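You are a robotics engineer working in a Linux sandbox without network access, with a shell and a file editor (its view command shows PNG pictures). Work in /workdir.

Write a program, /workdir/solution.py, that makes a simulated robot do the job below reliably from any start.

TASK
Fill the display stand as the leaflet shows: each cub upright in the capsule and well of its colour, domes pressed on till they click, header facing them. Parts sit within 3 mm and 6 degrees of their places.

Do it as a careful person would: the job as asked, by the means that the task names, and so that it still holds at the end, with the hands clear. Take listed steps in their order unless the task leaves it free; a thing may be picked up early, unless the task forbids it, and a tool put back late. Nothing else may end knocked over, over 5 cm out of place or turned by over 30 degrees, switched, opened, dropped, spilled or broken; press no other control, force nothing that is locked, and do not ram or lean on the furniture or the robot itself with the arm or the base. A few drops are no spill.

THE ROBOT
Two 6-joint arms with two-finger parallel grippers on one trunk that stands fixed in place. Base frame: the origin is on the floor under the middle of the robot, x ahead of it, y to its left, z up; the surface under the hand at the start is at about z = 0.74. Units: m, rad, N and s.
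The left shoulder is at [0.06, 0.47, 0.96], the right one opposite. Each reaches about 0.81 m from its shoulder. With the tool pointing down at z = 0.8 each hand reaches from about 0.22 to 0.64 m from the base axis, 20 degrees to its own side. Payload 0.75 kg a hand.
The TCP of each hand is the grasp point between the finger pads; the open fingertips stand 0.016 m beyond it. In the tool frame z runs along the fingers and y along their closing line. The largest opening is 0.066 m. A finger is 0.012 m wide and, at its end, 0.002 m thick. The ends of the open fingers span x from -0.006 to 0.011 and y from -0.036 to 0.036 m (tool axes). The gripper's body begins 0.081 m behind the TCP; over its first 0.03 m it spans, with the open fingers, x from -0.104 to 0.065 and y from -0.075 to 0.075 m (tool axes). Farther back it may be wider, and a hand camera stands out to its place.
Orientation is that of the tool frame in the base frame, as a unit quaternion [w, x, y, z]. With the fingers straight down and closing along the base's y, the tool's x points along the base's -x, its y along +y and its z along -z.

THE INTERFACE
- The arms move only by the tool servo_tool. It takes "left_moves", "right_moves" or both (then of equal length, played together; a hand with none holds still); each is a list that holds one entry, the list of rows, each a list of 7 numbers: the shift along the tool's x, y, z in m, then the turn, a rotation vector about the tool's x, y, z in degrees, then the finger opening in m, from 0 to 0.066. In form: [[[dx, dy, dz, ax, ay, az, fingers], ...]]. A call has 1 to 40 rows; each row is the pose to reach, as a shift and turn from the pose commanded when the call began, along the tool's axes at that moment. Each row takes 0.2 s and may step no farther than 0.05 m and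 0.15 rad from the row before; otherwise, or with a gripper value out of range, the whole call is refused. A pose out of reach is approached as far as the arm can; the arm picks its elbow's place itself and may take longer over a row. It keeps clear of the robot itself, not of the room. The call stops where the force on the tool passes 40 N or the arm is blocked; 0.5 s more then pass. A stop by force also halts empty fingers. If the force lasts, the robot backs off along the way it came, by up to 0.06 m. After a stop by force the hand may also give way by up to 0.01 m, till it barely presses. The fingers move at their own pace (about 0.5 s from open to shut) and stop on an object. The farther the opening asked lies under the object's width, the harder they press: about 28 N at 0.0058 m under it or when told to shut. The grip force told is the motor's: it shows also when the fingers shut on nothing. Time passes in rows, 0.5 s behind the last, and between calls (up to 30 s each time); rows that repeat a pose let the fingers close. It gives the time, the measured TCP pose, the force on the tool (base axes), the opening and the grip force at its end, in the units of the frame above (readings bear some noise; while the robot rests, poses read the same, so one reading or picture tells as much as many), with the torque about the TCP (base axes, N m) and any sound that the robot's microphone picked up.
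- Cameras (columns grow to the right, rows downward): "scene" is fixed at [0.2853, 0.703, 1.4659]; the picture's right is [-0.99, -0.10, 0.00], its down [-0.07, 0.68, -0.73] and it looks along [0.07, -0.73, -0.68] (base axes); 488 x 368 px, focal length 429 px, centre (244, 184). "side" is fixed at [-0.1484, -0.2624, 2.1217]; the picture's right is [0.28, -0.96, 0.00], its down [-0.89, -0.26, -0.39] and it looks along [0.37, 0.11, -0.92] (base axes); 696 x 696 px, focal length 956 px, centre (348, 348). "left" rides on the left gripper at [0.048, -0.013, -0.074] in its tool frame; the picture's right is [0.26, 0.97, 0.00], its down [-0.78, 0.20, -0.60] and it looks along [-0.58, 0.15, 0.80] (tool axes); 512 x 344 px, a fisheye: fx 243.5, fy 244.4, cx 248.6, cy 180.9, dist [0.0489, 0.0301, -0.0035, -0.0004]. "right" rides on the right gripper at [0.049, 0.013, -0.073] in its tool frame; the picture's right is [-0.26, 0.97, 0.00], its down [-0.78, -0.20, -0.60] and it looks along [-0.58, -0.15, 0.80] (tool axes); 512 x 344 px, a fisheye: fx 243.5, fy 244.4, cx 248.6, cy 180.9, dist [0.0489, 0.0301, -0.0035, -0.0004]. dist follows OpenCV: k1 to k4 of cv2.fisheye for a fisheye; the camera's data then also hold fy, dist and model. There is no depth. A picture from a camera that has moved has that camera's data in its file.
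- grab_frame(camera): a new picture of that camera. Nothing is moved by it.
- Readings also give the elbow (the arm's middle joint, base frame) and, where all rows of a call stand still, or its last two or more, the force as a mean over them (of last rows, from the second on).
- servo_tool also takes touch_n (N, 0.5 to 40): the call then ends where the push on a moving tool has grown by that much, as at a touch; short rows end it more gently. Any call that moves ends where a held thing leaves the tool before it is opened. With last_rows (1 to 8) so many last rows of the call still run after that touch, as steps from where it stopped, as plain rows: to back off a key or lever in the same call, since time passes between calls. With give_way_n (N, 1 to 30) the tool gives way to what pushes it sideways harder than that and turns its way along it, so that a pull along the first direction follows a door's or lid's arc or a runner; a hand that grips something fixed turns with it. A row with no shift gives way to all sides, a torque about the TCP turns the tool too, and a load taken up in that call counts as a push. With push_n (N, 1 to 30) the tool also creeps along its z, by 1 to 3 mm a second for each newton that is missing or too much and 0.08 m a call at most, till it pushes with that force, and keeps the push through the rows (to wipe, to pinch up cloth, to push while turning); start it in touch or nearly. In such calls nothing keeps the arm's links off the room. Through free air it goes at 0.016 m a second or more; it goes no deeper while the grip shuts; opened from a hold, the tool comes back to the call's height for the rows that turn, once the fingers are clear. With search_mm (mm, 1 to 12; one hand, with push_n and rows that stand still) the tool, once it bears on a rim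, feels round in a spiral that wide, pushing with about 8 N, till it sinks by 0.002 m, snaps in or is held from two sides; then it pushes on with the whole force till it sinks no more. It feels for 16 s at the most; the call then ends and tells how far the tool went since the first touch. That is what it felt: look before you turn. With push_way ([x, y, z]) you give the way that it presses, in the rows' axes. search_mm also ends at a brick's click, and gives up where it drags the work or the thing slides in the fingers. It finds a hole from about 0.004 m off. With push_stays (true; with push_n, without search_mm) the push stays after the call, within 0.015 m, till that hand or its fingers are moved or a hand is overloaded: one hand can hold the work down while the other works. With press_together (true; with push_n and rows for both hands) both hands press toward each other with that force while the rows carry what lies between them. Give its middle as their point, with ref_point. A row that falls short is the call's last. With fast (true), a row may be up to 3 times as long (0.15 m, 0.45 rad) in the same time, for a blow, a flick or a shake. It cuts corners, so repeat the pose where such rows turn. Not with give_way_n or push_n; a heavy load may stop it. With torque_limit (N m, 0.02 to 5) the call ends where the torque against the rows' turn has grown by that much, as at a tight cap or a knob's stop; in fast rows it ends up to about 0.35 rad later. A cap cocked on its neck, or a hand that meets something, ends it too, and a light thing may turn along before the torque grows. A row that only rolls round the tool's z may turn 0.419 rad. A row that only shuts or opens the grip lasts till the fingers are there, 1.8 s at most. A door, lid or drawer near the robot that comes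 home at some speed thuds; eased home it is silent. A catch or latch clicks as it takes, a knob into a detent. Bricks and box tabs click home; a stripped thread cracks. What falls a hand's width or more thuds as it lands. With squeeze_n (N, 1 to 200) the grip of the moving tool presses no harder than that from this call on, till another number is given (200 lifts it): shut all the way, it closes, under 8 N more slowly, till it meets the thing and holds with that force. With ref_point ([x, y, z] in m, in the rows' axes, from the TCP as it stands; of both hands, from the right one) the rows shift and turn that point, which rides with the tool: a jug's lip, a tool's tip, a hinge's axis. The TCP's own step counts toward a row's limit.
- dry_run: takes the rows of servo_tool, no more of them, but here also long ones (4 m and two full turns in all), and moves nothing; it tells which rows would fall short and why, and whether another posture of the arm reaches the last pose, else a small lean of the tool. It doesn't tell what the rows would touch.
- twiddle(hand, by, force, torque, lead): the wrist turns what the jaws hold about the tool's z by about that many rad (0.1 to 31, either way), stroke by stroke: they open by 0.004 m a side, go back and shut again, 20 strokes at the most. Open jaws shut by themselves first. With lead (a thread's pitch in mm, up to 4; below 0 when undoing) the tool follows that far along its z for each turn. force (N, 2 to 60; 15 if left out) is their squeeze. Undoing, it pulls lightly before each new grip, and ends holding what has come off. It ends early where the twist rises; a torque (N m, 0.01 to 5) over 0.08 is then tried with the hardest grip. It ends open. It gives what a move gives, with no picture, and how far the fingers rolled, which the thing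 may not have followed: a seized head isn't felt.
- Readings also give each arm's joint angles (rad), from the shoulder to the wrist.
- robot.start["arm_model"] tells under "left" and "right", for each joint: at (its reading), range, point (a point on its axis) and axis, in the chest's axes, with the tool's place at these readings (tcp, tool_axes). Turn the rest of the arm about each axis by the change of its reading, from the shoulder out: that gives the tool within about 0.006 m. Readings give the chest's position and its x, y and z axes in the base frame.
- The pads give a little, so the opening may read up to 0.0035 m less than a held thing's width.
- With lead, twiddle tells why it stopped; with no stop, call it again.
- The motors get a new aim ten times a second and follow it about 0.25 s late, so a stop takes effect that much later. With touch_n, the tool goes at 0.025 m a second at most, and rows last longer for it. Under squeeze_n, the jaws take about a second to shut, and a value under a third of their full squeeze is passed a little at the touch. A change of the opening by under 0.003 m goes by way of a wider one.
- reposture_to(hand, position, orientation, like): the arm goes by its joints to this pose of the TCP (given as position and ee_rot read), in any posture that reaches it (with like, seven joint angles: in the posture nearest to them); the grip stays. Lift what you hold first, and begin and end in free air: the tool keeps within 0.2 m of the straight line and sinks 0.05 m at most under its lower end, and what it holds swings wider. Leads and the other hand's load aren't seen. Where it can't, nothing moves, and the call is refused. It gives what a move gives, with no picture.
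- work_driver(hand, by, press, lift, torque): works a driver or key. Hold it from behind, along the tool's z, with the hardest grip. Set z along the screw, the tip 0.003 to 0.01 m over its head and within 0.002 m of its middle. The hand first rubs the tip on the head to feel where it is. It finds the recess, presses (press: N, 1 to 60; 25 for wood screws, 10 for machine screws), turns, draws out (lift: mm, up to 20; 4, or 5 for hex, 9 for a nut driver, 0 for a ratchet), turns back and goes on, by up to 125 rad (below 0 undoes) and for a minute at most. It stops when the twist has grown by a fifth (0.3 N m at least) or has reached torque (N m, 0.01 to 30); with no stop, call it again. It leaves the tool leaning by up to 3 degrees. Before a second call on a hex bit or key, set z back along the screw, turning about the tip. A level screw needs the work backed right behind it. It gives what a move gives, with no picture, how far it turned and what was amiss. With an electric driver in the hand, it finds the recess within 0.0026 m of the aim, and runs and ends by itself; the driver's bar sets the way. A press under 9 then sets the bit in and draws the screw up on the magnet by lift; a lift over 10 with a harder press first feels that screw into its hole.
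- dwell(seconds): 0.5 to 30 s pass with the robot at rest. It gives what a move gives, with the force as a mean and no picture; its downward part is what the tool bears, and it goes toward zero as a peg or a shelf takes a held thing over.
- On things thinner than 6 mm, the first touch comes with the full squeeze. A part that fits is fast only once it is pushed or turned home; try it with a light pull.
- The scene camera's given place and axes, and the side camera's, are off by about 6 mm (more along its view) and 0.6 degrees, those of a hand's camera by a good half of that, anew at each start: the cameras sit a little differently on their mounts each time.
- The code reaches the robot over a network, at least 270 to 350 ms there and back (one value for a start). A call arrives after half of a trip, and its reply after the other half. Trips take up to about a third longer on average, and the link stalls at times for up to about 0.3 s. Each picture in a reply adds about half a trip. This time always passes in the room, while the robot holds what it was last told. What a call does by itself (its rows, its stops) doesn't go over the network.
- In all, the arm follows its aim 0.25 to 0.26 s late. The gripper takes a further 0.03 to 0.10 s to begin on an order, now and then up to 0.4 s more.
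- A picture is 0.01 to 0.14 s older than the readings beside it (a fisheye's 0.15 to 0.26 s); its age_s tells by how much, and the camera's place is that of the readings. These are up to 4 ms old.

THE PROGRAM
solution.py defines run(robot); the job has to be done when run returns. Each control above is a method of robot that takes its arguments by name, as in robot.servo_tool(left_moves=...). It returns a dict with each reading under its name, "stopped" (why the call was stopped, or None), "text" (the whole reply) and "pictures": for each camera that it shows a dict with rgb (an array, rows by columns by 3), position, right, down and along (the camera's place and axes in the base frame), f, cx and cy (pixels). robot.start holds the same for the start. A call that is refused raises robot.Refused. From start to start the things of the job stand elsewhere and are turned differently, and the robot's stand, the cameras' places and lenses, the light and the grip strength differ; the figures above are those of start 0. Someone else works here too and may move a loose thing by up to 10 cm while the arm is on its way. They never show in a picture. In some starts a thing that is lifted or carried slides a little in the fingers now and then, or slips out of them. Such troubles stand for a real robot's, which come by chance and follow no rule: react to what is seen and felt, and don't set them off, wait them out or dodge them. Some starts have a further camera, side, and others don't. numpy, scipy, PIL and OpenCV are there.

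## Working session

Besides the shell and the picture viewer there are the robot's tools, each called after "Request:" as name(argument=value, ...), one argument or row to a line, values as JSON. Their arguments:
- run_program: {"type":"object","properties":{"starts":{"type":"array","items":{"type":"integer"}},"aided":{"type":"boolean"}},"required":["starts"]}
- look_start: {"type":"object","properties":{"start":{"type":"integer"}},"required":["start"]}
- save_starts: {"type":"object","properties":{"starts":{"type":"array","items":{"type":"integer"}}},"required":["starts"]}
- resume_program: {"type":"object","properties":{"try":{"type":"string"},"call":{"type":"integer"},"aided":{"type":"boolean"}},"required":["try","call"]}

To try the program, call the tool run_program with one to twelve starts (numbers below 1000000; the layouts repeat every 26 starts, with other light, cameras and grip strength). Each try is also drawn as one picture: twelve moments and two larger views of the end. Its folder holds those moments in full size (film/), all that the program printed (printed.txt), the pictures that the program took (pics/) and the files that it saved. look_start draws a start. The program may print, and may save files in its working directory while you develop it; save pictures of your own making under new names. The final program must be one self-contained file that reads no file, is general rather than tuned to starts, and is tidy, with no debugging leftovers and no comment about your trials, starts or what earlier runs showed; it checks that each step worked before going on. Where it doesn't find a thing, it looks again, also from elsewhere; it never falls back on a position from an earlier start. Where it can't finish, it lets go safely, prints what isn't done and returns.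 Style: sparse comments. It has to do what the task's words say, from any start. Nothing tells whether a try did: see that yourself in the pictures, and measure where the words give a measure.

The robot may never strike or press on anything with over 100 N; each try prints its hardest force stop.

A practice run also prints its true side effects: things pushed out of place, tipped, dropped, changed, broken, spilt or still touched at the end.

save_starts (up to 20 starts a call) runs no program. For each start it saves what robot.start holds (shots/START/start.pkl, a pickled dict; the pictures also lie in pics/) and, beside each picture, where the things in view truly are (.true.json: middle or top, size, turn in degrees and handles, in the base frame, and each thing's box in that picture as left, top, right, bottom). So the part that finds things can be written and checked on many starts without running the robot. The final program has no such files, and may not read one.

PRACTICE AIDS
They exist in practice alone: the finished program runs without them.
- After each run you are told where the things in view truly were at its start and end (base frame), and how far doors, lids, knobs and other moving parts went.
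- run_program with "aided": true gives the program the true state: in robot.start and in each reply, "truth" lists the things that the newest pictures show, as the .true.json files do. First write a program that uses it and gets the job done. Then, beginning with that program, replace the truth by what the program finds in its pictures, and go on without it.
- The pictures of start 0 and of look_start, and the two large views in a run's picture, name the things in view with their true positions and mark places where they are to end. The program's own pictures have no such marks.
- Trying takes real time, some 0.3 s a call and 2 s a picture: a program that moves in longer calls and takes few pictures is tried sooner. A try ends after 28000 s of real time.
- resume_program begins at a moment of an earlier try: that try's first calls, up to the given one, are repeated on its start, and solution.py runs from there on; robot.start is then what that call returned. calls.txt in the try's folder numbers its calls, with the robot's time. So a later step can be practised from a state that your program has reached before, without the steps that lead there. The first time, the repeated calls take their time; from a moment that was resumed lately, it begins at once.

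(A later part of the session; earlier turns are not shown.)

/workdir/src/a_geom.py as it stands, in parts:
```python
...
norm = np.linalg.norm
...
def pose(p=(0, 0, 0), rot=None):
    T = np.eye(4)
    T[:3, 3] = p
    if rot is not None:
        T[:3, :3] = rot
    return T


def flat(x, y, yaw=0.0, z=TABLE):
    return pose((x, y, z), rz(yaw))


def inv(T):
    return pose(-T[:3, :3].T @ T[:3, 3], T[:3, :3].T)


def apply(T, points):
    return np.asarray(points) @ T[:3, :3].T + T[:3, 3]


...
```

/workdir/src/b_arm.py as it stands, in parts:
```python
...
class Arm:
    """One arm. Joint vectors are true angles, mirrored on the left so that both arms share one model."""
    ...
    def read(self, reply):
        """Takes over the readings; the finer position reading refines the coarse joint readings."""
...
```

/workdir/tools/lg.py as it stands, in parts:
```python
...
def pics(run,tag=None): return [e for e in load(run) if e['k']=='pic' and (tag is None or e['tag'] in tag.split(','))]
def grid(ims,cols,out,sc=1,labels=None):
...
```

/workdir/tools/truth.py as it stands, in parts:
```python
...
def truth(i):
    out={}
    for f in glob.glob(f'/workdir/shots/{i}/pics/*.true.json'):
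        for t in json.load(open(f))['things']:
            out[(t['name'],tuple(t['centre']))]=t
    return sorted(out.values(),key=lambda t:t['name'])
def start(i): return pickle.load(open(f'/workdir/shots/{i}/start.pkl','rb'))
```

```bash
cd /workdir; cat tools/truth.py tools/lg.py tools/vis0.py tools/fit0.py tools/kin0.py; ls runs; cat exp/e5.py
```

```text
import json,glob,pickle
def truth(i):
    out={}
    for f in glob.glob(f'/workdir/shots/{i}/pics/*.true.json'):
        for t in json.load(open(f))['things']:
            out[(t['name'],tuple(t['centre']))]=t
    return sorted(out.values(),key=lambda t:t['name'])
def start(i): return pickle.load(open(f'/workdir/shots/{i}/start.pkl','rb'))
import pickle,sys,cv2,numpy as np
def load(run): return pickle.load(open(f'/workdir/runs/{run}/log.pkl','rb'))
def pics(run,tag=None): return [e for e in load(run) if e['k']=='pic' and (tag is None or e['tag'] in tag.split(','))]
def grid(ims,cols,out,sc=1,labels=None):
    ims=[cv2.resize(np.ascontiguousarray(i),None,fx=sc,fy=sc,interpolation=cv2.INTER_CUBIC if sc>1 else cv2.INTER_AREA) for i in ims]
    h=max(i.shape[0] for i in ims); w=max(i.shape[1] for i in ims)
    M=np.zeros(((len(ims)+cols-1)//cols*h,cols*w,3),np.uint8)
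    for k,i in enumerate(ims):
        cv2.putText(i,str(labels[k] if labels else k),(3,14),0,0.5,(255,0,0),1)
        M[k//cols*h:k//cols*h+i.shape[0],k%cols*w:k%cols*w+i.shape[1]]=i
    cv2.imwrite(out,M[...,::-1])
import sys; sys.path.insert(0,'/workdir/tools'); sys.path.insert(0,'/workdir/exp')
from lg import *
from base0 import *
from scipy.optimize import least_squares
from scipy import ndimage as ndi
np.set_printoptions(precision=3,suppress=True,linewidth=200)
def proj(pic,P):
    r=np.hypot(P[...,0],P[...,1])+1e-12; t=np.arctan2(r,P[...,2]); k=pic['dist']; t2=t*t
    d=t*(1+t2*(k[0]+t2*(k[1]+t2*(k[2]+t2*k[3]))))/r
    return np.stack([pic['cx']+pic['f']*d*P[...,0],pic['cy']+pic['fy']*d*P[...,1]],-1)
def unproj(pic,uv):
    uv=np.asarray(uv,float); x=(uv[...,0]-pic['cx'])/pic['f']; y=(uv[...,1]-pic['cy'])/pic['fy']; d=np.hypot(x,y)+1e-12; t=d.copy(); k=pic['dist']
    for _ in range(8):
        t2=t*t; t=t-(t*(1+t2*(k[0]+t2*(k[1]+t2*(k[2]+t2*k[3]))))-d)/(1+t2*(3*k[0]+t2*(5*k[1]+t2*(7*k[2]+9*t2*k[3]))))
    return np.stack([np.sin(t)*x/d,np.sin(t)*y/d,np.cos(t)],-1)
def T4(R,p):
    T=np.eye(4); T[:3,:3]=R; T[:3,3]=p; return T
def camT(pic):
    R=np.stack([pic['right'],pic['down'],pic['along']],1); u,_,v=np.linalg.svd(R); return T4(u@v,pic['position'])
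def ap(T,P): return P@T[:3,:3].T+T[:3,3]
inv=np.linalg.inv
def ex(x): return T4(Rot.from_rotvec(x[3:6]).as_matrix(),x[:3])
def lo(T): return np.r_[T[:3,3],Rot.from_matrix(T[:3,:3]).as_rotvec()]
def hsv(rgb):
    h=cv2.cvtColor(rgb.astype(np.float32)/255,cv2.COLOR_RGB2HSV); return h[...,0],h[...,1],h[...,2]
def samp(img,uv): return cv2.remap(img,uv[...,0].astype(np.float32),uv[...,1].astype(np.float32),cv2.INTER_CUBIC,borderMode=cv2.BORDER_REPLICATE)
def tT(t,z=0.74): return T4(Rz(np.radians(t['yaw'])),[t['centre'][0],t['centre'][1],z])
def ortho(pic,Tco,z,xr,yr,res):
    X,Y=np.meshgrid(np.arange(xr[0],xr[1],res),np.arange(yr[1],yr[0],-res))
    return samp(pic['rgb'],proj(pic,ap(Tco,np.stack([X,Y,0*X+z],-1))))
from vis0 import *
def feats(rgb):
    f=rgb.astype(np.float32)+12; r,g,b=f[...,0],f[...,1],f[...,2]
    F={'blue':(b-r)/(b+r),'pink':(r-g)/(r+g),'yellow':(r-b)/(r+b),'green':(g-r)/(g+r),'lum':np.log(f.mean(-1))}
    return F
def fingermask(rgb):
    v=cv2.GaussianBlur(rgb.max(-1),(0,0),1.0); med=np.percentile(v,70)
    m=(v<0.42*med).astype(np.uint8)
    f=rgb.astype(np.float32)+12; sat=(f.max(-1)-f.min(-1))/f.max(-1)
    m&=(sat<0.35)
    n,l=cv2.connectedComponents(m); keep=set(l[-1,:])|set(l[230:,0])|set(l[230:,-1]); keep.discard(0)
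    return cv2.dilate(np.isin(l,list(keep)).astype(np.uint8),np.ones((7,7),np.uint8))>0
COL=('pink','blue','yellow')
def insert_model(g):
    # g: pitch, ring r, disk r, disk z
    a=np.linspace(0,2*np.pi,48,endpoint=False); u=np.stack([np.cos(a),np.sin(a),0*a],1); E=[]
    for k,c in enumerate(COL):
        o=np.array([(k-1)*g[0],0,0.014])
        E.append((o+g[1]*u,u,c,'ridge'))
        E.append((o*[1,1,0]+[0,0,g[3]]+g[2]*u[::2],u[::2],c,'edge'))
    s=np.linspace(-1,1,40)[:,None]; t=np.linspace(-1,1,10)[:,None]
    for sg in(-1,1):
        E.append((s*[0.098,0,0]+[0,sg*0.027,0.014],np.tile([0,sg,0.],(40,1)),'lum','edge'))
        E.append((t*[0,0.023,0]+[sg*0.102,0,0.014],np.tile([sg,0,0.],(10,1)),'lum','edge'))
    return E
def measure(pic,F,mask,T,E,w):
    out=[]; st=np.arange(-w-2,w+2.01,0.5)
    for P,N,c,kind in E:
        tan=np.cross([0,0,1.],N)
        uv=proj(pic,ap(T,P)); d=proj(pic,ap(T,P+1e-4*tan))-uv; n=np.stack([d[:,1],-d[:,0]],1); n/=np.linalg.norm(n,axis=1)[:,None]
        n*=np.sign(((proj(pic,ap(T,P+1e-4*N))-uv)*n).sum(1))[:,None]
        pts=uv[:,None]+n[:,None]*st[None,:,None]
        pr=samp(F[c],pts); bad=samp(mask.astype(np.float32),pts).max(1)>0.5
        bad|=(pts[...,0].min(1)<1)|(pts[...,0].max(1)>510)|(pts[...,1].min(1)<1)|(pts[...,1].max(1)>342)
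        r=-ndi.gaussian_filter1d(pr,2.2,axis=1,order=1,mode='nearest') if kind=='edge' else -ndi.gaussian_filter1d(pr,3,axis=1,order=2,mode='nearest')*3
        k=r[:,4:-4].argmax(1)+4; i=np.arange(len(k)); a,b,cc=r[i,k-1],r[i,k],r[i,k+1]
        off=st[k]+0.5*np.clip(0.5*(a-cc)/(a-2*b+cc-1e-9),-1,1)
        ok=~bad&(b>0.003)&(b>=a)&(b>=cc)
        out.append((uv+n*off[:,None],n,ok))
    return out
def resid(pic,T,E,M):
    return np.concatenate([((proj(pic,ap(T,P))-m)*n).sum(1)[ok] for (P,_,_,_),(m,n,ok) in zip(E,M)])
def coarse(pic,F,mask,T):
    X,Y=np.meshgrid(np.arange(-0.15,0.15,0.001),np.arange(-0.08,0.08,0.001))
    uv=proj(pic,ap(T,np.stack([X,Y,0*X+0.014],-1))); ok=(samp(mask.astype(np.float32),uv)<0.5)&(uv[...,0]>0)&(uv[...,0]<511)&(uv[...,1]>0)&(uv[...,1]<343)
    O={c:np.clip(-ndi.gaussian_laplace(samp(F[c],uv),1.5),-0.01,0.01)*ok for c in COL}
    best=None
    x,y=np.meshgrid(np.arange(-110,111)*0.001,np.arange(-40,41)*0.001)
    for a in np.radians(np.arange(-6,6.1,1.5)):
        s=sum(cv2.matchTemplate(O[c].astype(np.float32),np.exp(-(np.hypot(x-(k-1)*0.068*np.cos(a),y-(k-1)*0.068*np.sin(a))-0.0244)**2/2/0.0015**2).astype(np.float32),cv2.TM_CCORR) for k,c in enumerate(COL))
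        _,v,_,l=cv2.minMaxLoc(s)
        if best is None or v>best[0]: best=(v,a,X[0,l[0]+110],Y[l[1]+40,0])
    return T@T4(Rz(best[1]),[best[2],best[3],0])
def fit(pic,T,g):
    F=feats(pic['rgb']); mask=fingermask(pic['rgb']); T=coarse(pic,F,mask,T); E=insert_model(g)
    for w in(6,5,3,2,2):
        M=measure(pic,F,mask,T,E,w)
        s=least_squares(lambda x:np.r_[resid(pic,T@ex(x),E,M),x[3:5]*5],np.zeros(6),loss='cauchy',f_scale=w/4,x_scale=[1,1,1,10,10,10]); T=T@ex(s.x)
    r=resid(pic,T,E,M)
    return T,M,r
if __name__=='__main__':
    g=np.array([0.068,0.0244,0.0127,0.006]); res=[]
    for it in range(1):
        res=[]
        for run in ('005_start9','005_start2','005_start24'):
            P=pics(run,'cal'); t=[t for t in P[0]['truth'] if t['name']=='well insert'][0]
            for e in P:
                T,M,r=fit(e['pic'],inv(camT(e['pic']))@tT(t),g)
                res.append(dict(run=run,e=e,T=T,M=M,r=r,To=tT(t)))
        good=[x for x in res if (abs(x['r'])<0.6).sum()>170 and x['run']=='005_start9']
        def f(x):
            E=insert_model(x[:4]); return np.concatenate([resid(y['e']['pic'],y['T']@ex(x[4+6*i:10+6*i]),E,y['M']) for i,y in enumerate(good[:24])])
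        s=least_squares(f,np.r_[g,np.zeros(6*len(good[:24]))],loss='cauchy',f_scale=0.4,x_scale='jac',max_nfev=15); g=s.x[:4]; print(len(good),g*1000,np.median(abs(s.fun)))
    print([( (abs(x['r'])<0.6).sum()) for x in res])
    pickle.dump(res,open('/workdir/v/cal.pkl','wb'))
from vis0 import *
res=pickle.load(open('/workdir/v/cal.pkl','rb'))
def mount(h):
    Ms=[lo(inv(T4(*fk(h,x['e']['q'])[::-1]))@camT(x['e']['pic'])) for x in res if x['e']['h']==h]
    return ex(np.mean(Ms,0)),np.std(Ms,0)
MT={}
for h in('left','right'):
    MT[h],sd=mount(h); print(h,MT[h].round(5).tolist(),sd*1000)
def tq(h,q):
    # lever arms of hand mass about joints
    p,R=fk(h,q); com=lambda q:(lambda p,R:p[2]-0.12*R[2,2])(*fk(h,q))
    return np.array([(com(q+1e-4*np.eye(6)[i])-com(q))/1e-4 for i in range(6)])
if __name__=='__main__':
  for run in ('005_start9','005_start2','005_start24'):
    for h in('left','right'):
        D=[x for x in res if x['run']==run and x['e']['h']==h and (abs(x['r'])<0.6).sum()>230]
        obs=[x['To']@inv(x['T']) for x in D]; Q=[x['e']['q'] for x in D]; G=[tq(h,q) for q in Q]
        raw=np.array([np.r_[(o@inv(MT[h]))[:3,3]-fk(h,q)[0],Rot.from_matrix((o@inv(MT[h]))[:3,:3]@fk(h,q)[1].T).as_rotvec()] for o,q in zip(obs,Q)])*[1e3,1e3,1e3,57.3,57.3,57.3]
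        print(run,h,len(D),'raw mean',raw.mean(0),'sd',raw.std(0))
        for name,use in(('offs',0),('+grav',1)):
            def f(x):
                r=[]
                for o,q,g,d in zip(obs,Q,G,D):
                    p,R=fk(h,q+x[:6]-use*x[15:21]*g); Tc=T4(R,p)@MT[h]@ex(x[6:12]); To=d['To']@ex(np.r_[x[12:14],0,0,0,x[14]])
                    e=lo(inv(inv(Tc)@To)@d['T']); r.append(e*[1e3,1e3,1e3,57.3*3,57.3*3,57.3*3])
                return np.r_[np.ravel(r),x[:6]/0.1,x[6:9]/0.003,x[9:12]/0.006,x[12:14]/0.0003,x[14]/0.005,x[15:21]/0.2]
            s=least_squares(f,np.zeros(21),x_scale=0.01,loss='soft_l1'); r=s.fun[:6*len(D)].reshape(-1,6)/[1,1,1,3,3,3]
            print('  ',name,'rms',r.std(0),'off',np.degrees(s.x[:6]),'cam',s.x[6:9]*1e3,np.degrees(s.x[9:12]),'k',np.degrees(s.x[16:20]) if use else '')
003_start5
004_start9
005_start2
005_start24
005_start9
006_start18
007_start25
008_start20
009_start20
010_start20
def run(robot):
    try: main(robot)
    finally: save()
def main(robot):
    L=Arm(robot,'left'); R=Arm(robot,'right')
    R.move(pose([0.3,-0.45,1.0],pointing(0)))
    L.move(pose([0.34,0.1,0.88],pointing(0)))
    base=L.command.copy()
    def rec(tag,c):
        LOG.append(dict(k='st',tag=tag,c=c,q=L.motor.copy(),p=L.reply['left_position'],pc=L.fk(c)[:3,3],f=L.force,t=L.reply['time'],b=base))
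    for tag,j,w,st in (('plain4',4,0,0.1),('wig4',4,2,0.1),('wig1',1,2,0.2),('plain1',1,0,0.1)):
        for d in np.arange(1,17)*st:
            c=base+d*DEG*np.eye(6)[j]; L.send([c+np.eye(6)[5]*w*DEG,c,c]); rec(tag,c)
        base=c
```

View /workdir/start0/pics/000_side.png

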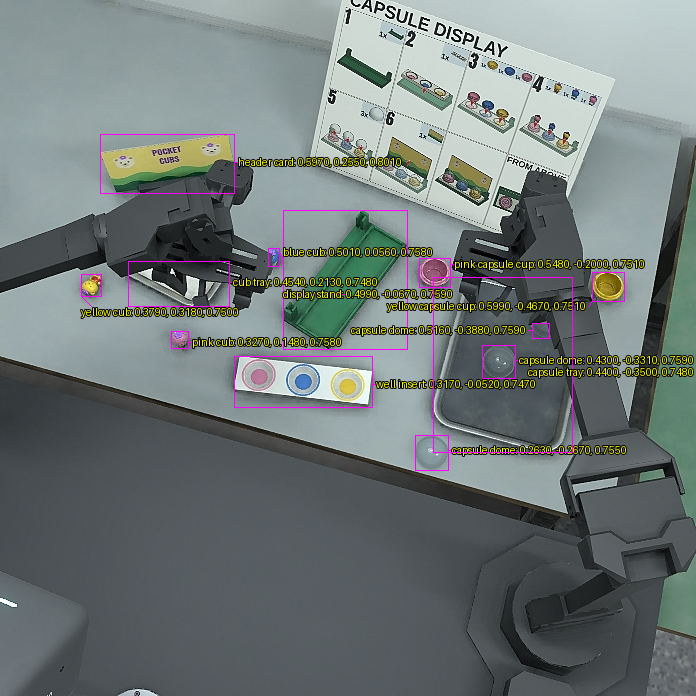

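```bash
cd /workdir; export OMP_NUM_THREADS=1; python3 -c "
import sys; sys.path.insert(0,'tools')
from lg import *
from truth import *
for r in ('006_start18','007_start25','008_start20'):
    P=pics(r); print(r,[(i,e['h'][0],e['tag']) for i,e in enumerate(P)])
for t in truth(0): print({k:v for k,v in t.items() if k!='box'})
"
```

```text
006_start18 [(0, 'l', 'insert'), (1, 'l', 'insert'), (2, 'l', 'insert'), (3, 'l', 'stand'), (4, 'l', 'stand'), (5, 'l', 'post'), (6, 'l', 'post'), (7, 'l', 'post'), (8, 'l', 'post'), (9, 'l', 'post'), (10, 'l', 'post'), (11, 'l', 'blue cub'), (12, 'l', 'blue cub'), (13, 'l', 'blue cub'), (14, 'l', 'blue cub'), (15, 'l', 'blue cub'), (16, 'l', 'yellow cub'), (17, 'l', 'yellow cub'), (18, 'l', 'yellow cub'), (19, 'l', 'yellow cub'), (20, 'l', 'yellow cub'), (21, 'l', 'card'), (22, 'l', 'card'), (23, 'l', 'card'), (24, 'l', 'card'), (25, 'r', 'cup'), (26, 'r', 'cup'), (27, 'r', 'cup'), (28, 'r', 'cup'), (29, 'r', 'dome'), (30, 'r', 'dome'), (31, 'r', 'dome'), (32, 'r', 'dome'), (33, 'r', 'dome'), (34, 'r', 'dome'), (35, 'r', 'dome')]
007_start25 [(0, 'l', 'insert'), (1, 'l', 'insert'), (2, 'l', 'insert'), (3, 'l', 'insert'), (4, 'l', 'insert'), (5, 'l', 'insert'), (6, 'l', 'insert'), (7, 'l', 'insert'), (8, 'l', 'stand'), (9, 'l', 'stand'), (10, 'l', 'stand'), (11, 'l', 'stand'), (12, 'l', 'stand'), (13, 'l', 'stand'), (14, 'l', 'stand'), (15, 'l', 'stand'), (16, 'l', 'corner'), (17, 'l', 'corner'), (18, 'l', 'corner'), (19, 'l', 'corner'), (20, 'l', 'corner'), (21, 'l', 'post'), (22, 'l', 'post'), (23, 'l', 'post'), (24, 'l', 'post'), (25, 'l', 'post'), (26, 'l', 'post'), (27, 'l', 'post'), (28, 'l', 'blue cub'), (29, 'l', 'blue cub'), (30, 'l', 'blue cub'), (31, 'l', 'blue cub'), (32, 'l', 'blue cub'), (33, 'l', 'blue cub'), (34, 'l',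 'blue cub'), (35, 'l', 'blue cub'), (36, 'l', 'yellow cub'), (37, 'l', 'yellow cub'), (38, 'l', 'yellow cub'), (39, 'l', 'yellow cub'), (40, 'l', 'yellow cub'), (41, 'l', 'yellow cub'), (42, 'l', 'yellow cub'), (43, 'l', 'pink cub'), (44, 'l', 'pink cub'), (45, 'l', 'pink cub'), (46, 'l', 'pink cub'), (47, 'l', 'pink cub'), (48, 'l', 'pink cub'), (49, 'l', 'pink cub'), (50, 'l', 'pink cub')]
008_start20 [(0, 'r', 'hand'), (1, 'r', 'hand'), (2, 'r', 'hand'), (3, 'r', 'leaflet'), (4, 'r', 'leaflet'), (5, 'r', 'leaflet')]
{'name': 'blue capsule cup', 'centre': [0.381, -0.489, 0.751], 'size': [0.049, 0.049, 0.023], 'yaw': -74.0, 'tilt': 0, 'foot_top_z': [0.74, 0.763]}
{'name': 'blue cub', 'centre': [0.501, 0.056, 0.758], 'size': [0.026, 0.021, 0.036], 'yaw': 168.0, 'tilt': 0, 'foot_top_z': [0.74, 0.776]}
{'name': 'capsule dome', 'centre': [0.263, -0.267, 0.755], 'size': [0.05, 0.05, 0.03], 'yaw': 142.0, 'tilt': 0, 'foot_top_z': [0.74, 0.77]}
{'name': 'capsule dome', 'centre': [0.43, -0.331, 0.759], 'size': [0.05, 0.05, 0.03], 'yaw': 171.0, 'tilt': 0, 'foot_top_z': [0.744, 0.774]}
{'name': 'capsule dome', 'centre': [0.516, -0.388, 0.759], 'size': [0.05, 0.05, 0.03], 'yaw': -90.0, 'tilt': 0, 'foot_top_z': [0.744, 0.774]}
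{'name': 'capsule tray', 'centre': [0.44, -0.35, 0.748], 'size': [0.2, 0.27, 0.016], 'yaw': -90.0, 'tilt': 0, 'foot_top_z': [0.74, 0.756]}
{'name': 'cub tray', 'centre': [0.454, 0.213, 0.748], 'size': [0.19, 0.11, 0.016], 'yaw': -103.0, 'tilt': 0, 'foot_top_z': [0.74, 0.756]}
{'name': 'display stand', 'centre': [0.499, -0.067, 0.759], 'size': [0.22, 0.089, 0.038], 'yaw': -19.0, 'tilt': 0, 'foot_top_z': [0.74, 0.778]}
{'name': 'header card', 'centre': [0.597, 0.255, 0.801], 'size': [0.2, 0.003, 0.11], 'yaw': -64.0, 'tilt': 2, 'foot_top_z': [0.746, 0.856]}
{'name': 'pink capsule cup', 'centre': [0.548, -0.2, 0.751], 'size': [0.049, 0.049, 0.023], 'yaw': -144.0, 'tilt': 0, 'foot_top_z': [0.74, 0.763]}
{'name': 'pink cub', 'centre': [0.327, 0.148, 0.758], 'size': [0.026, 0.021, 0.036], 'yaw': -54.0, 'tilt': 0, 'foot_top_z': [0.74, 0.776]}
{'name': 'well insert', 'centre': [0.317, -0.052, 0.747], 'size': [0.204, 0.054, 0.014], 'yaw': -81.0, 'tilt': 0, 'foot_top_z': [0.74, 0.754]}
{'name': 'yellow capsule cup', 'centre': [0.599, -0.467, 0.751], 'size': [0.049, 0.049, 0.023], 'yaw': 86.0, 'tilt': 0, 'foot_top_z': [0.74, 0.763]}
{'name': 'yellow cub', 'centre': [0.379, 0.318, 0.75], 'size': [0.026, 0.021, 0.036], 'yaw': 78.0, 'tilt': 83, 'foot_top_z': [0.738, 0.763]}
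```

```bash
cd /workdir; export OMP_NUM_THREADS=1; python3 -c "
import sys; sys.path.insert(0,'tools')
from lg import *
P=pics('007_start25')
grid([P[i]['pic']['rgb'] for i in (0,3,8,10,12,14,16,18,21,23,25,27)],3,'v/a.png',1)
P=pics('006_start18')
grid([P[i]['pic']['rgb'] for i in (25,26,27,28,29,31,33,35,5)],3,'v/b.png',1)
"
```

```text
(no output)
```

View /workdir/v/a.png

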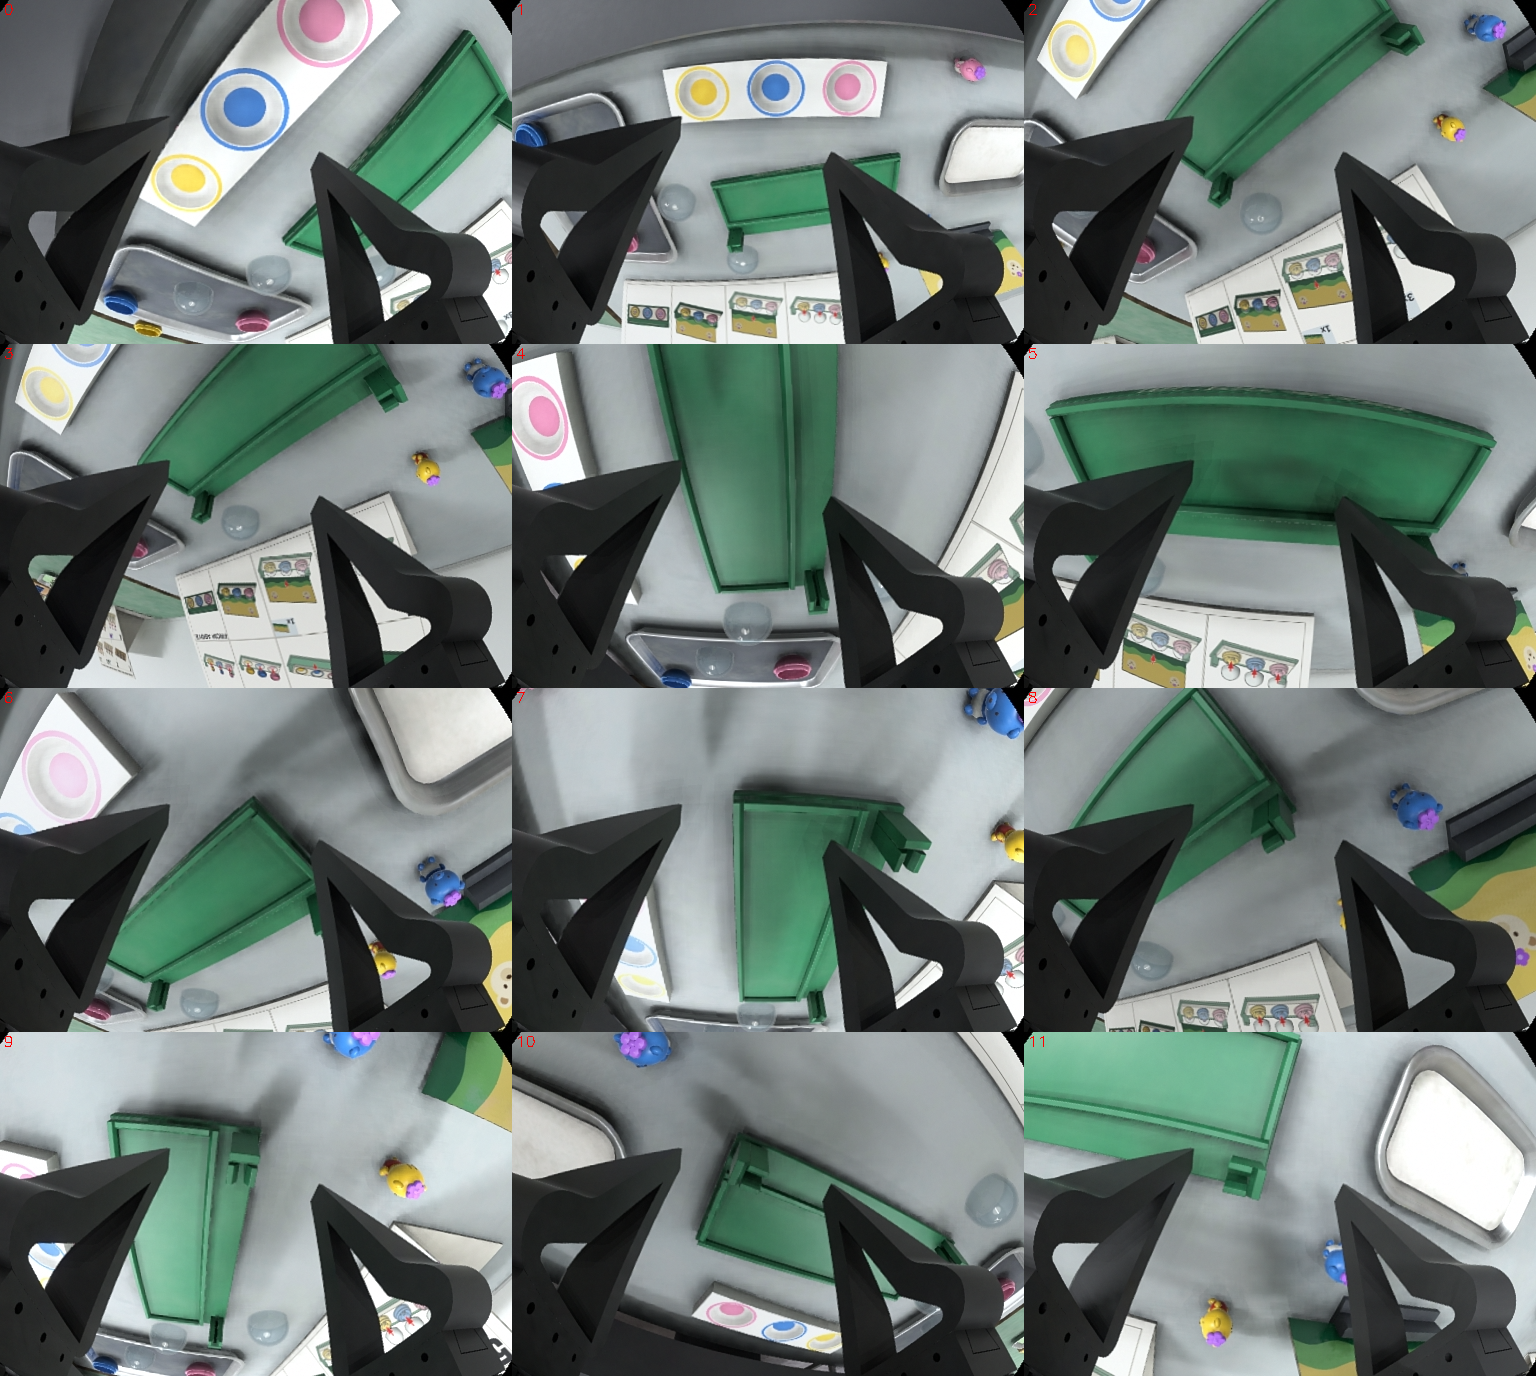

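View /workdir/v/b.png

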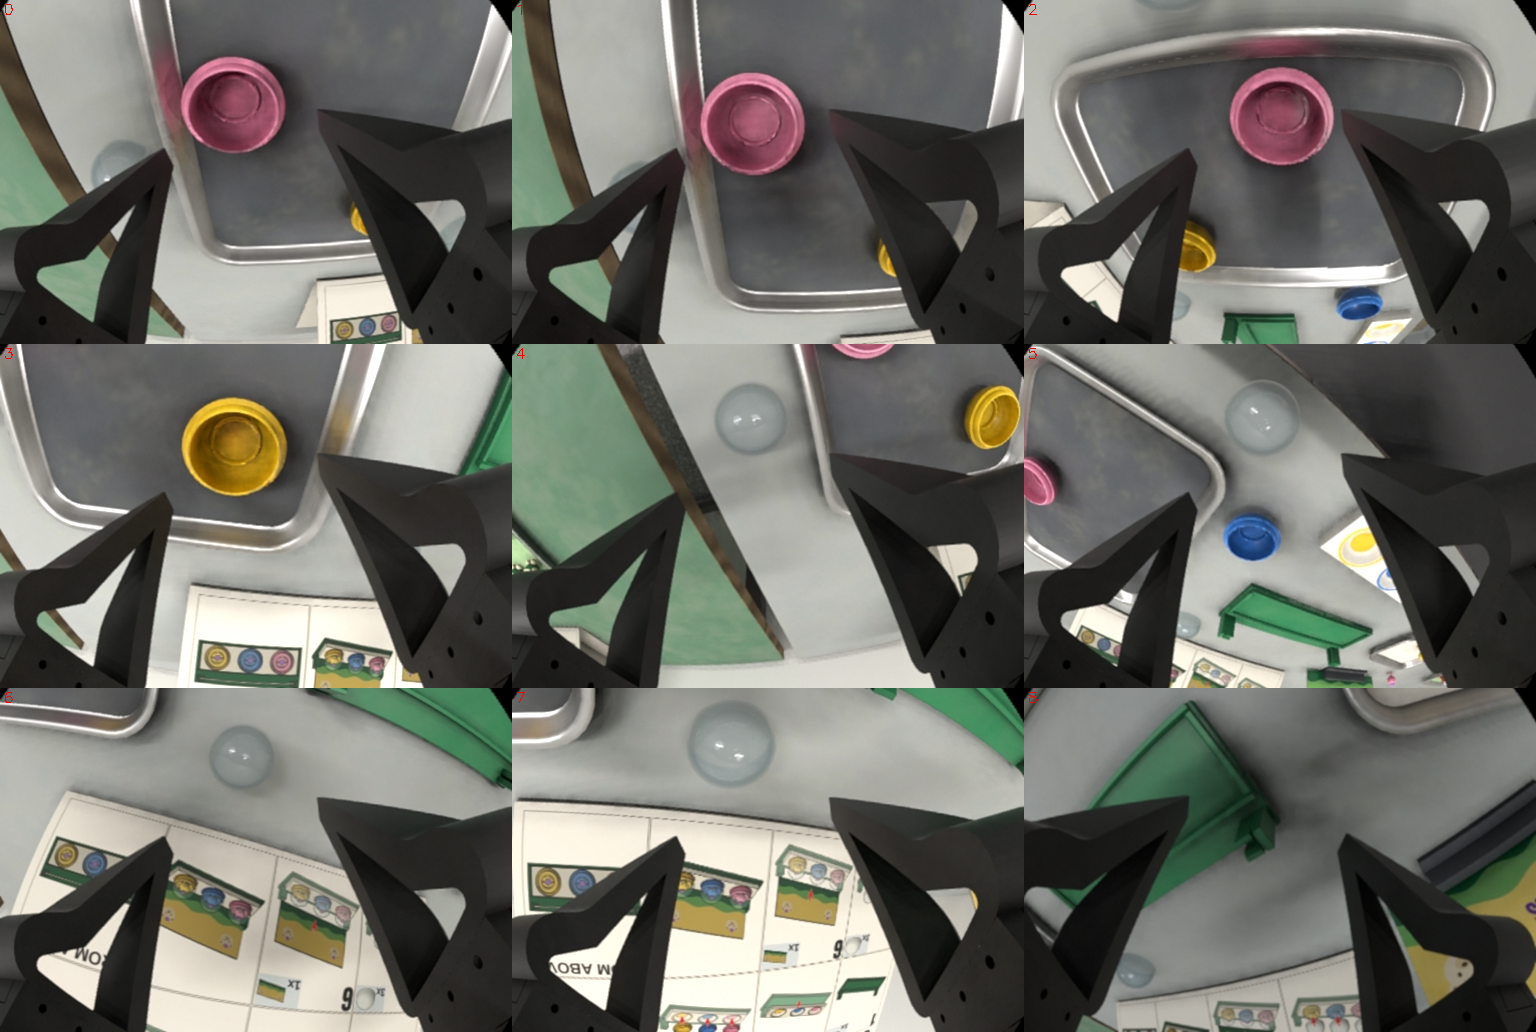

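```bash
cd /workdir; export OMP_NUM_THREADS=1; python3 -c "
import sys; sys.path.insert(0,'tools')
from lg import *
P=pics('005_start9','shut,half'); print([(e['h'],e['tag'],e['g']) for e in P])
Q=pics('007_start25'); H=pics('008_start20','hand')
g=lambda a:(255*(a/255.)**0.5).astype(np.uint8)
L=[e for e in P if e['h']=='left']
grid([g(Q[27]['pic']['rgb'])]+[g(e['pic']['rgb']) for e in L[:2]]+[g(e['pic']['rgb']) for e in H],2,'v/a.png',1.5)
"
```

```text
[('left', 'shut', 0.0), ('left', 'half', 0.03), ('right', 'shut', 0.0), ('right', 'half', 0.03)]
```

View /workdir/v/a.png

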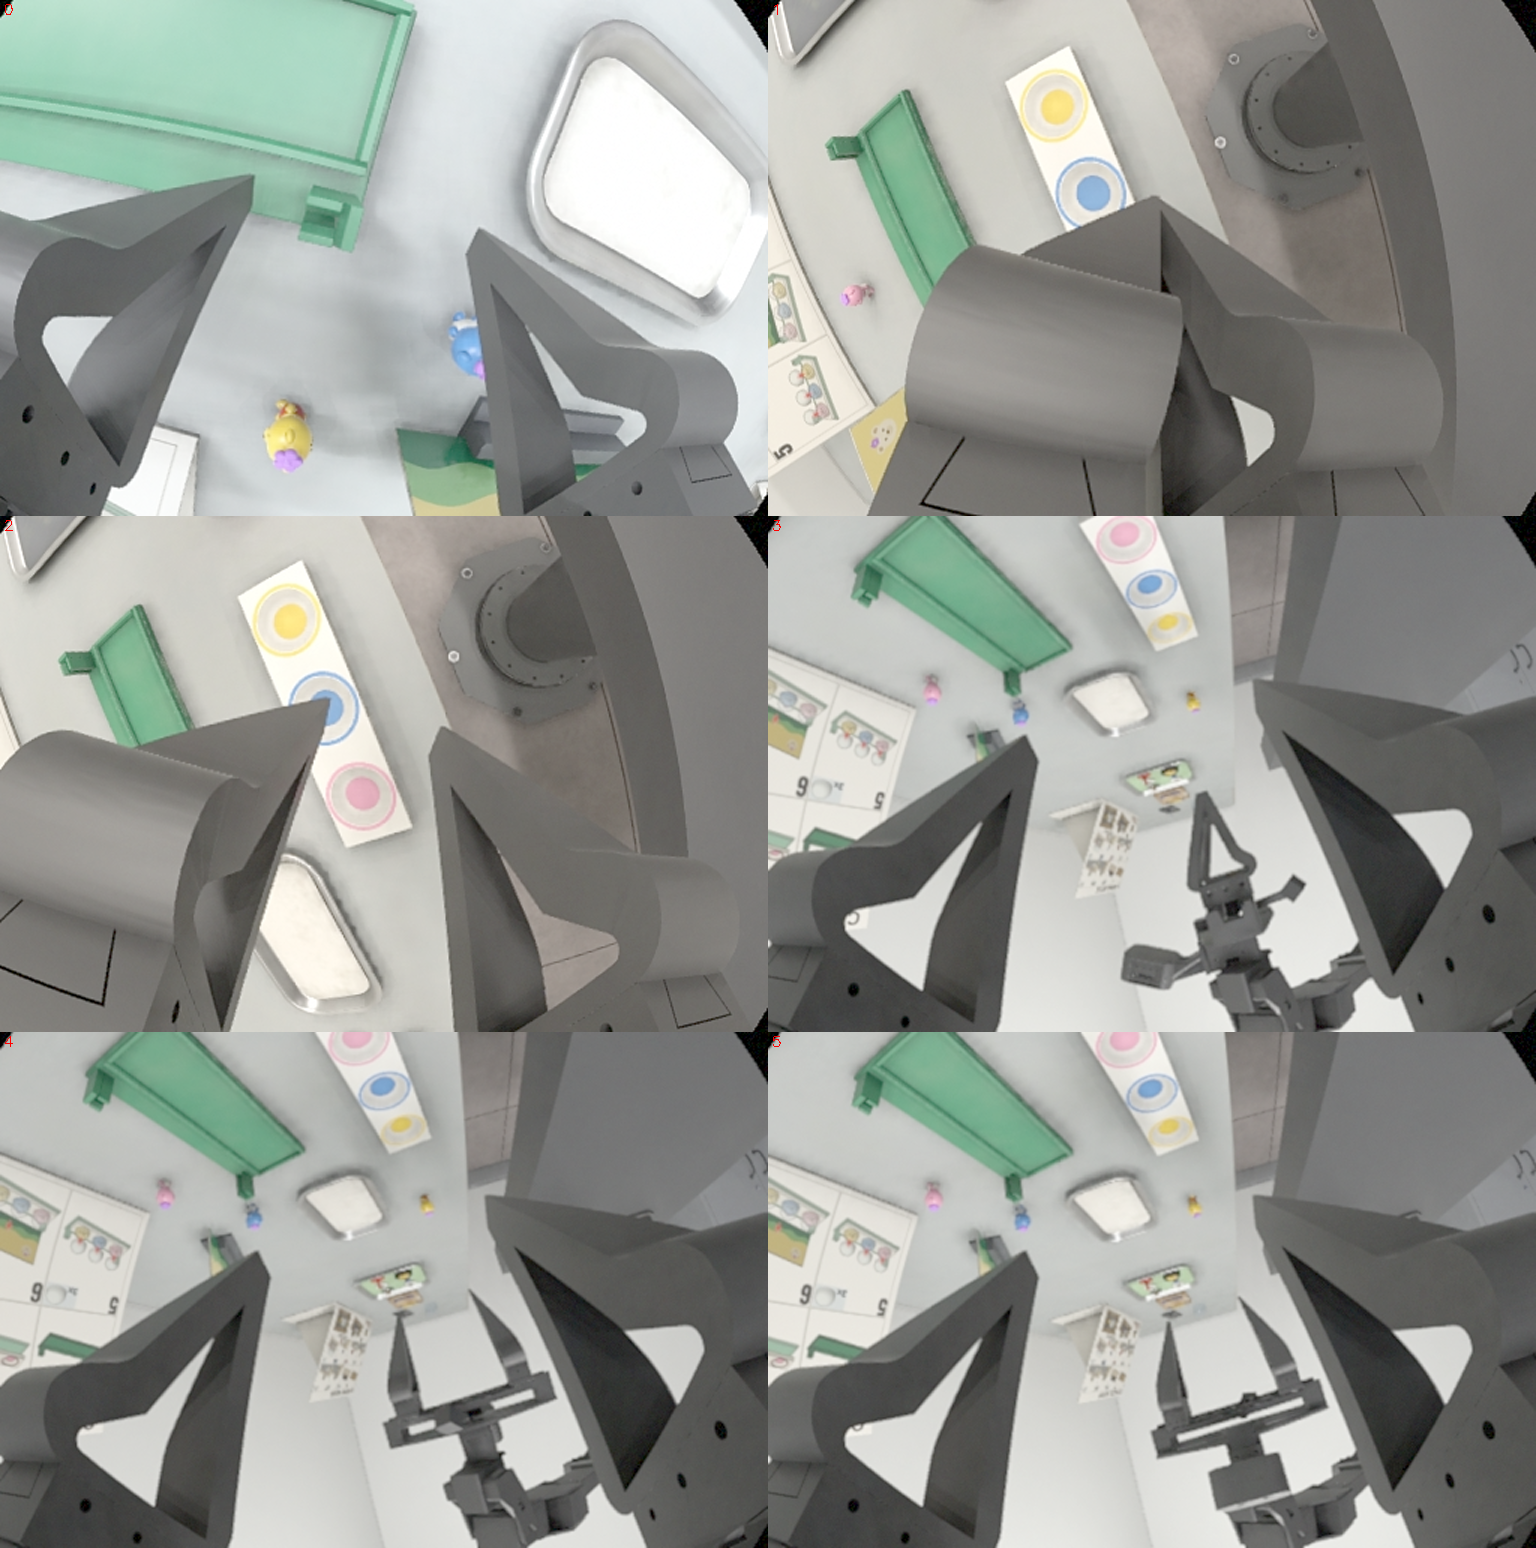

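```bash
cd /workdir; export OMP_NUM_THREADS=1; python3 -c "
import sys; sys.path.insert(0,'tools')
from lg import *
from truth import *
grid([start(i)['pictures']['left' if i in (24,31) or i%2 and i!=11 else 'right']['rgb'] for i in range(36)],6,'v/a.png',0.55)
p=start(0)['pictures']; print({k:{a:b for a,b in v.items() if a!='rgb'} for k,v in p.items() if k in('scene','left')})
"
```

```text
{'scene': {'position': array([0.2853, 0.703 , 1.4659]), 'right': array([-0.9949, -0.1011,  0.    ]), 'down': array([-0.0688,  0.6773, -0.7325]), 'along': array([ 0.074 , -0.7287, -0.6808]), 'f': 428.7, 'cx': 244.0, 'cy': 184.0, 'age_s': 0.024}, 'left': {'position': array([0.2387, 0.0222, 1.1321]), 'right': array([-0.2501,  0.9679,  0.0227]), 'down': array([0.783 , 0.1885, 0.5928]), 'along': array([ 0.5695,  0.1661, -0.805 ]), 'f': 243.5, 'cx': 248.6, 'cy': 180.9, 'fy': 244.4, 'dist': array([ 0.0489,  0.0301, -0.0035, -0.0004]), 'model': 'fisheye', 'age_s': 0.219}}
```

View /workdir/v/a.png

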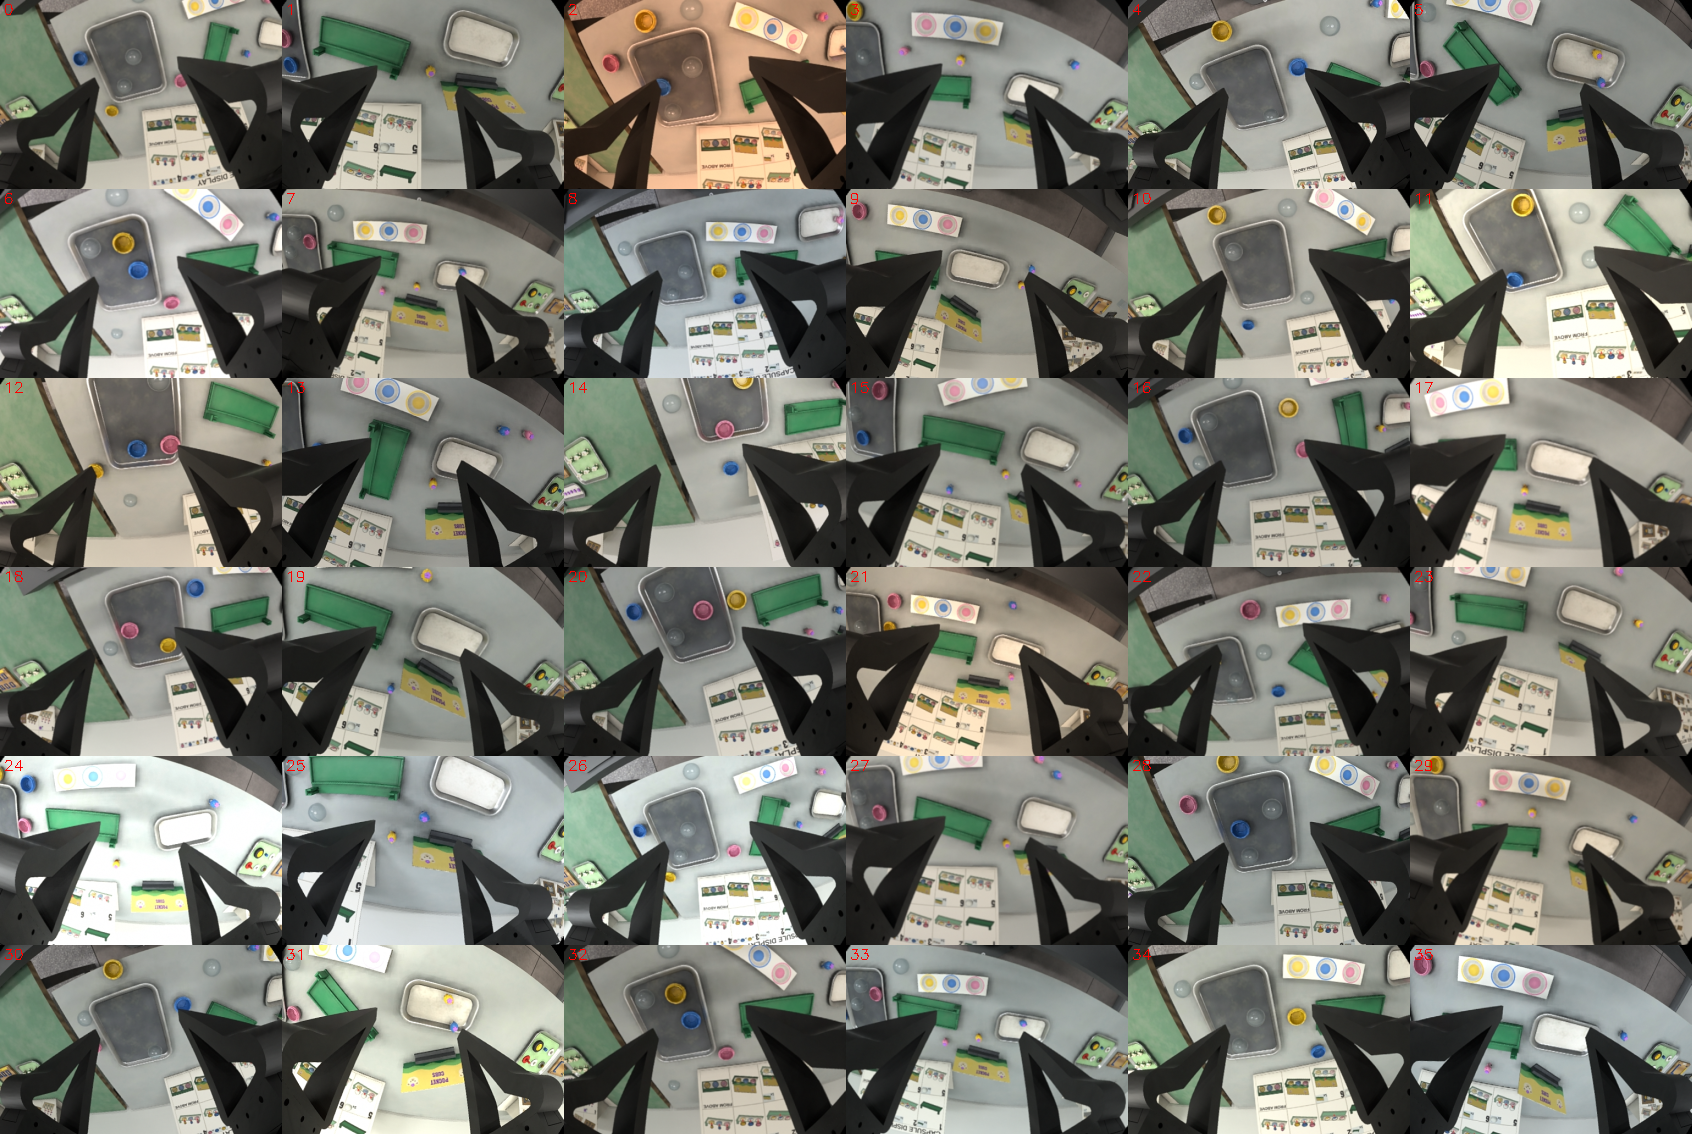

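```bash
cd /workdir; export OMP_NUM_THREADS=1
cat > src/c_view.py <<'EOF'


# ---------------------------------------------------------------- pictures

def camera_pose(picture):
    u, _, v = np.linalg.svd(np.c_[picture["right"], picture["down"], picture["along"]])
    return pose(picture["position"], u @ v)


def sample(image, uv, how=cv2.INTER_LINEAR):
    points = np.asarray(uv, np.float32).reshape(-1, 2)
    padded = np.zeros((-(-len(points) // 1024) * 1024 or 1024, 2), np.float32)
    padded[:len(points)] = points
    out = cv2.remap(image, padded.reshape(-1, 1024, 2), None, how, borderMode=cv2.BORDER_REPLICATE)
    return out.reshape((-1,) + image.shape[2:])[:len(points)].reshape(uv.shape[:-1] + image.shape[2:])


class Lens:
    def __init__(self, picture):
        self.size = np.array(picture["rgb"].shape[1::-1])
        self.focal = np.array([picture["f"], picture.get("fy", picture["f"])])
        self.centre = np.array([picture["cx"], picture["cy"]])
        self.fisheye = picture.get("model") == "fisheye"
        if self.fisheye:
            self.angles = np.linspace(0, 1.6, 1601)
            self.radii = self.angles * np.polyval(np.r_[picture["dist"][::-1], 1], self.angles ** 2)

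    def project(self, points):
        if not self.fisheye:
            return self.centre + self.focal * points[..., :2] / np.maximum(points[..., 2:], 1e-6)
        off = np.hypot(points[..., 0], points[..., 1]) + 1e-12
        radius = np.interp(np.arctan2(off, points[..., 2]), self.angles, self.radii)
        return self.centre + self.focal * points[..., :2] * (radius / off)[..., None]

    def rays(self, uv):
        xy = (np.asarray(uv, float) - self.centre) / self.focal
        radius = norm(xy, axis=-1, keepdims=True) + 1e-12
        angle = np.interp(radius, self.radii, self.angles) if self.fisheye else np.arctan(radius)
        return np.concatenate([np.sin(angle) * xy / radius, np.cos(angle)], -1)

    def inside(self, uv):
        within = ((uv > 1) & (uv < self.size - 2)).all(-1)
        return within & (norm(uv - self.centre, axis=-1) < 1.12 * self.focal[0])
EOF
cat > tools/lib.py <<'EOF'
import glob,sys,pickle
sys.path.insert(0,'/workdir/tools')
for _f in sorted(glob.glob('/workdir/src/*.py')): exec(compile(open(_f).read(),_f,'exec'))
from lg import load,pics,grid
from truth import truth,start
np.set_printoptions(precision=3,suppress=True,linewidth=200)
class Fake:
    def __init__(s,st): s.start=st
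def tT(t,z=None): return flat(t['centre'][0],t['centre'][1],np.radians(t['yaw']),t['foot_top_z'][0] if z is None else z)
EOF
cat > /tmp/f1.py <<'EOF'
exec(open('/workdir/tools/lib.py').read())
ims=[]
for side in('left','right'):
  acc={1:[],-1:[]}
  for i in range(40):
    st=start(i); A=Arm(Fake(st),side); p=st['pictures'][side]; L=Lens(p); C=inv(A.given_mount)
    X,Z=np.meshgrid(np.arange(-0.04,0.06,0.0002),np.arange(0.03,-0.09,-0.0002))
    g=p['rgb'].astype(np.float32).mean(-1); g/=np.percentile(g,75)
    for s in acc: acc[s].append(sample(g,L.project(apply(C,np.stack([X,0*X+s*0.033,Z],-1)))))
  for s in acc:
    m=np.median(acc[s],0); im=np.dstack([np.clip(m,0,1)**0.6*255]*3).astype(np.uint8)
    im[::50,:,0]=255; im[:,::50,0]=255; im[150,:,1]=255; im[:,200,1]=255; ims.append(im)
grid(ims,4,'/workdir/v/a.png',0.8)
EOF
python3 /tmp/f1.py
```

```text
(no output)
```

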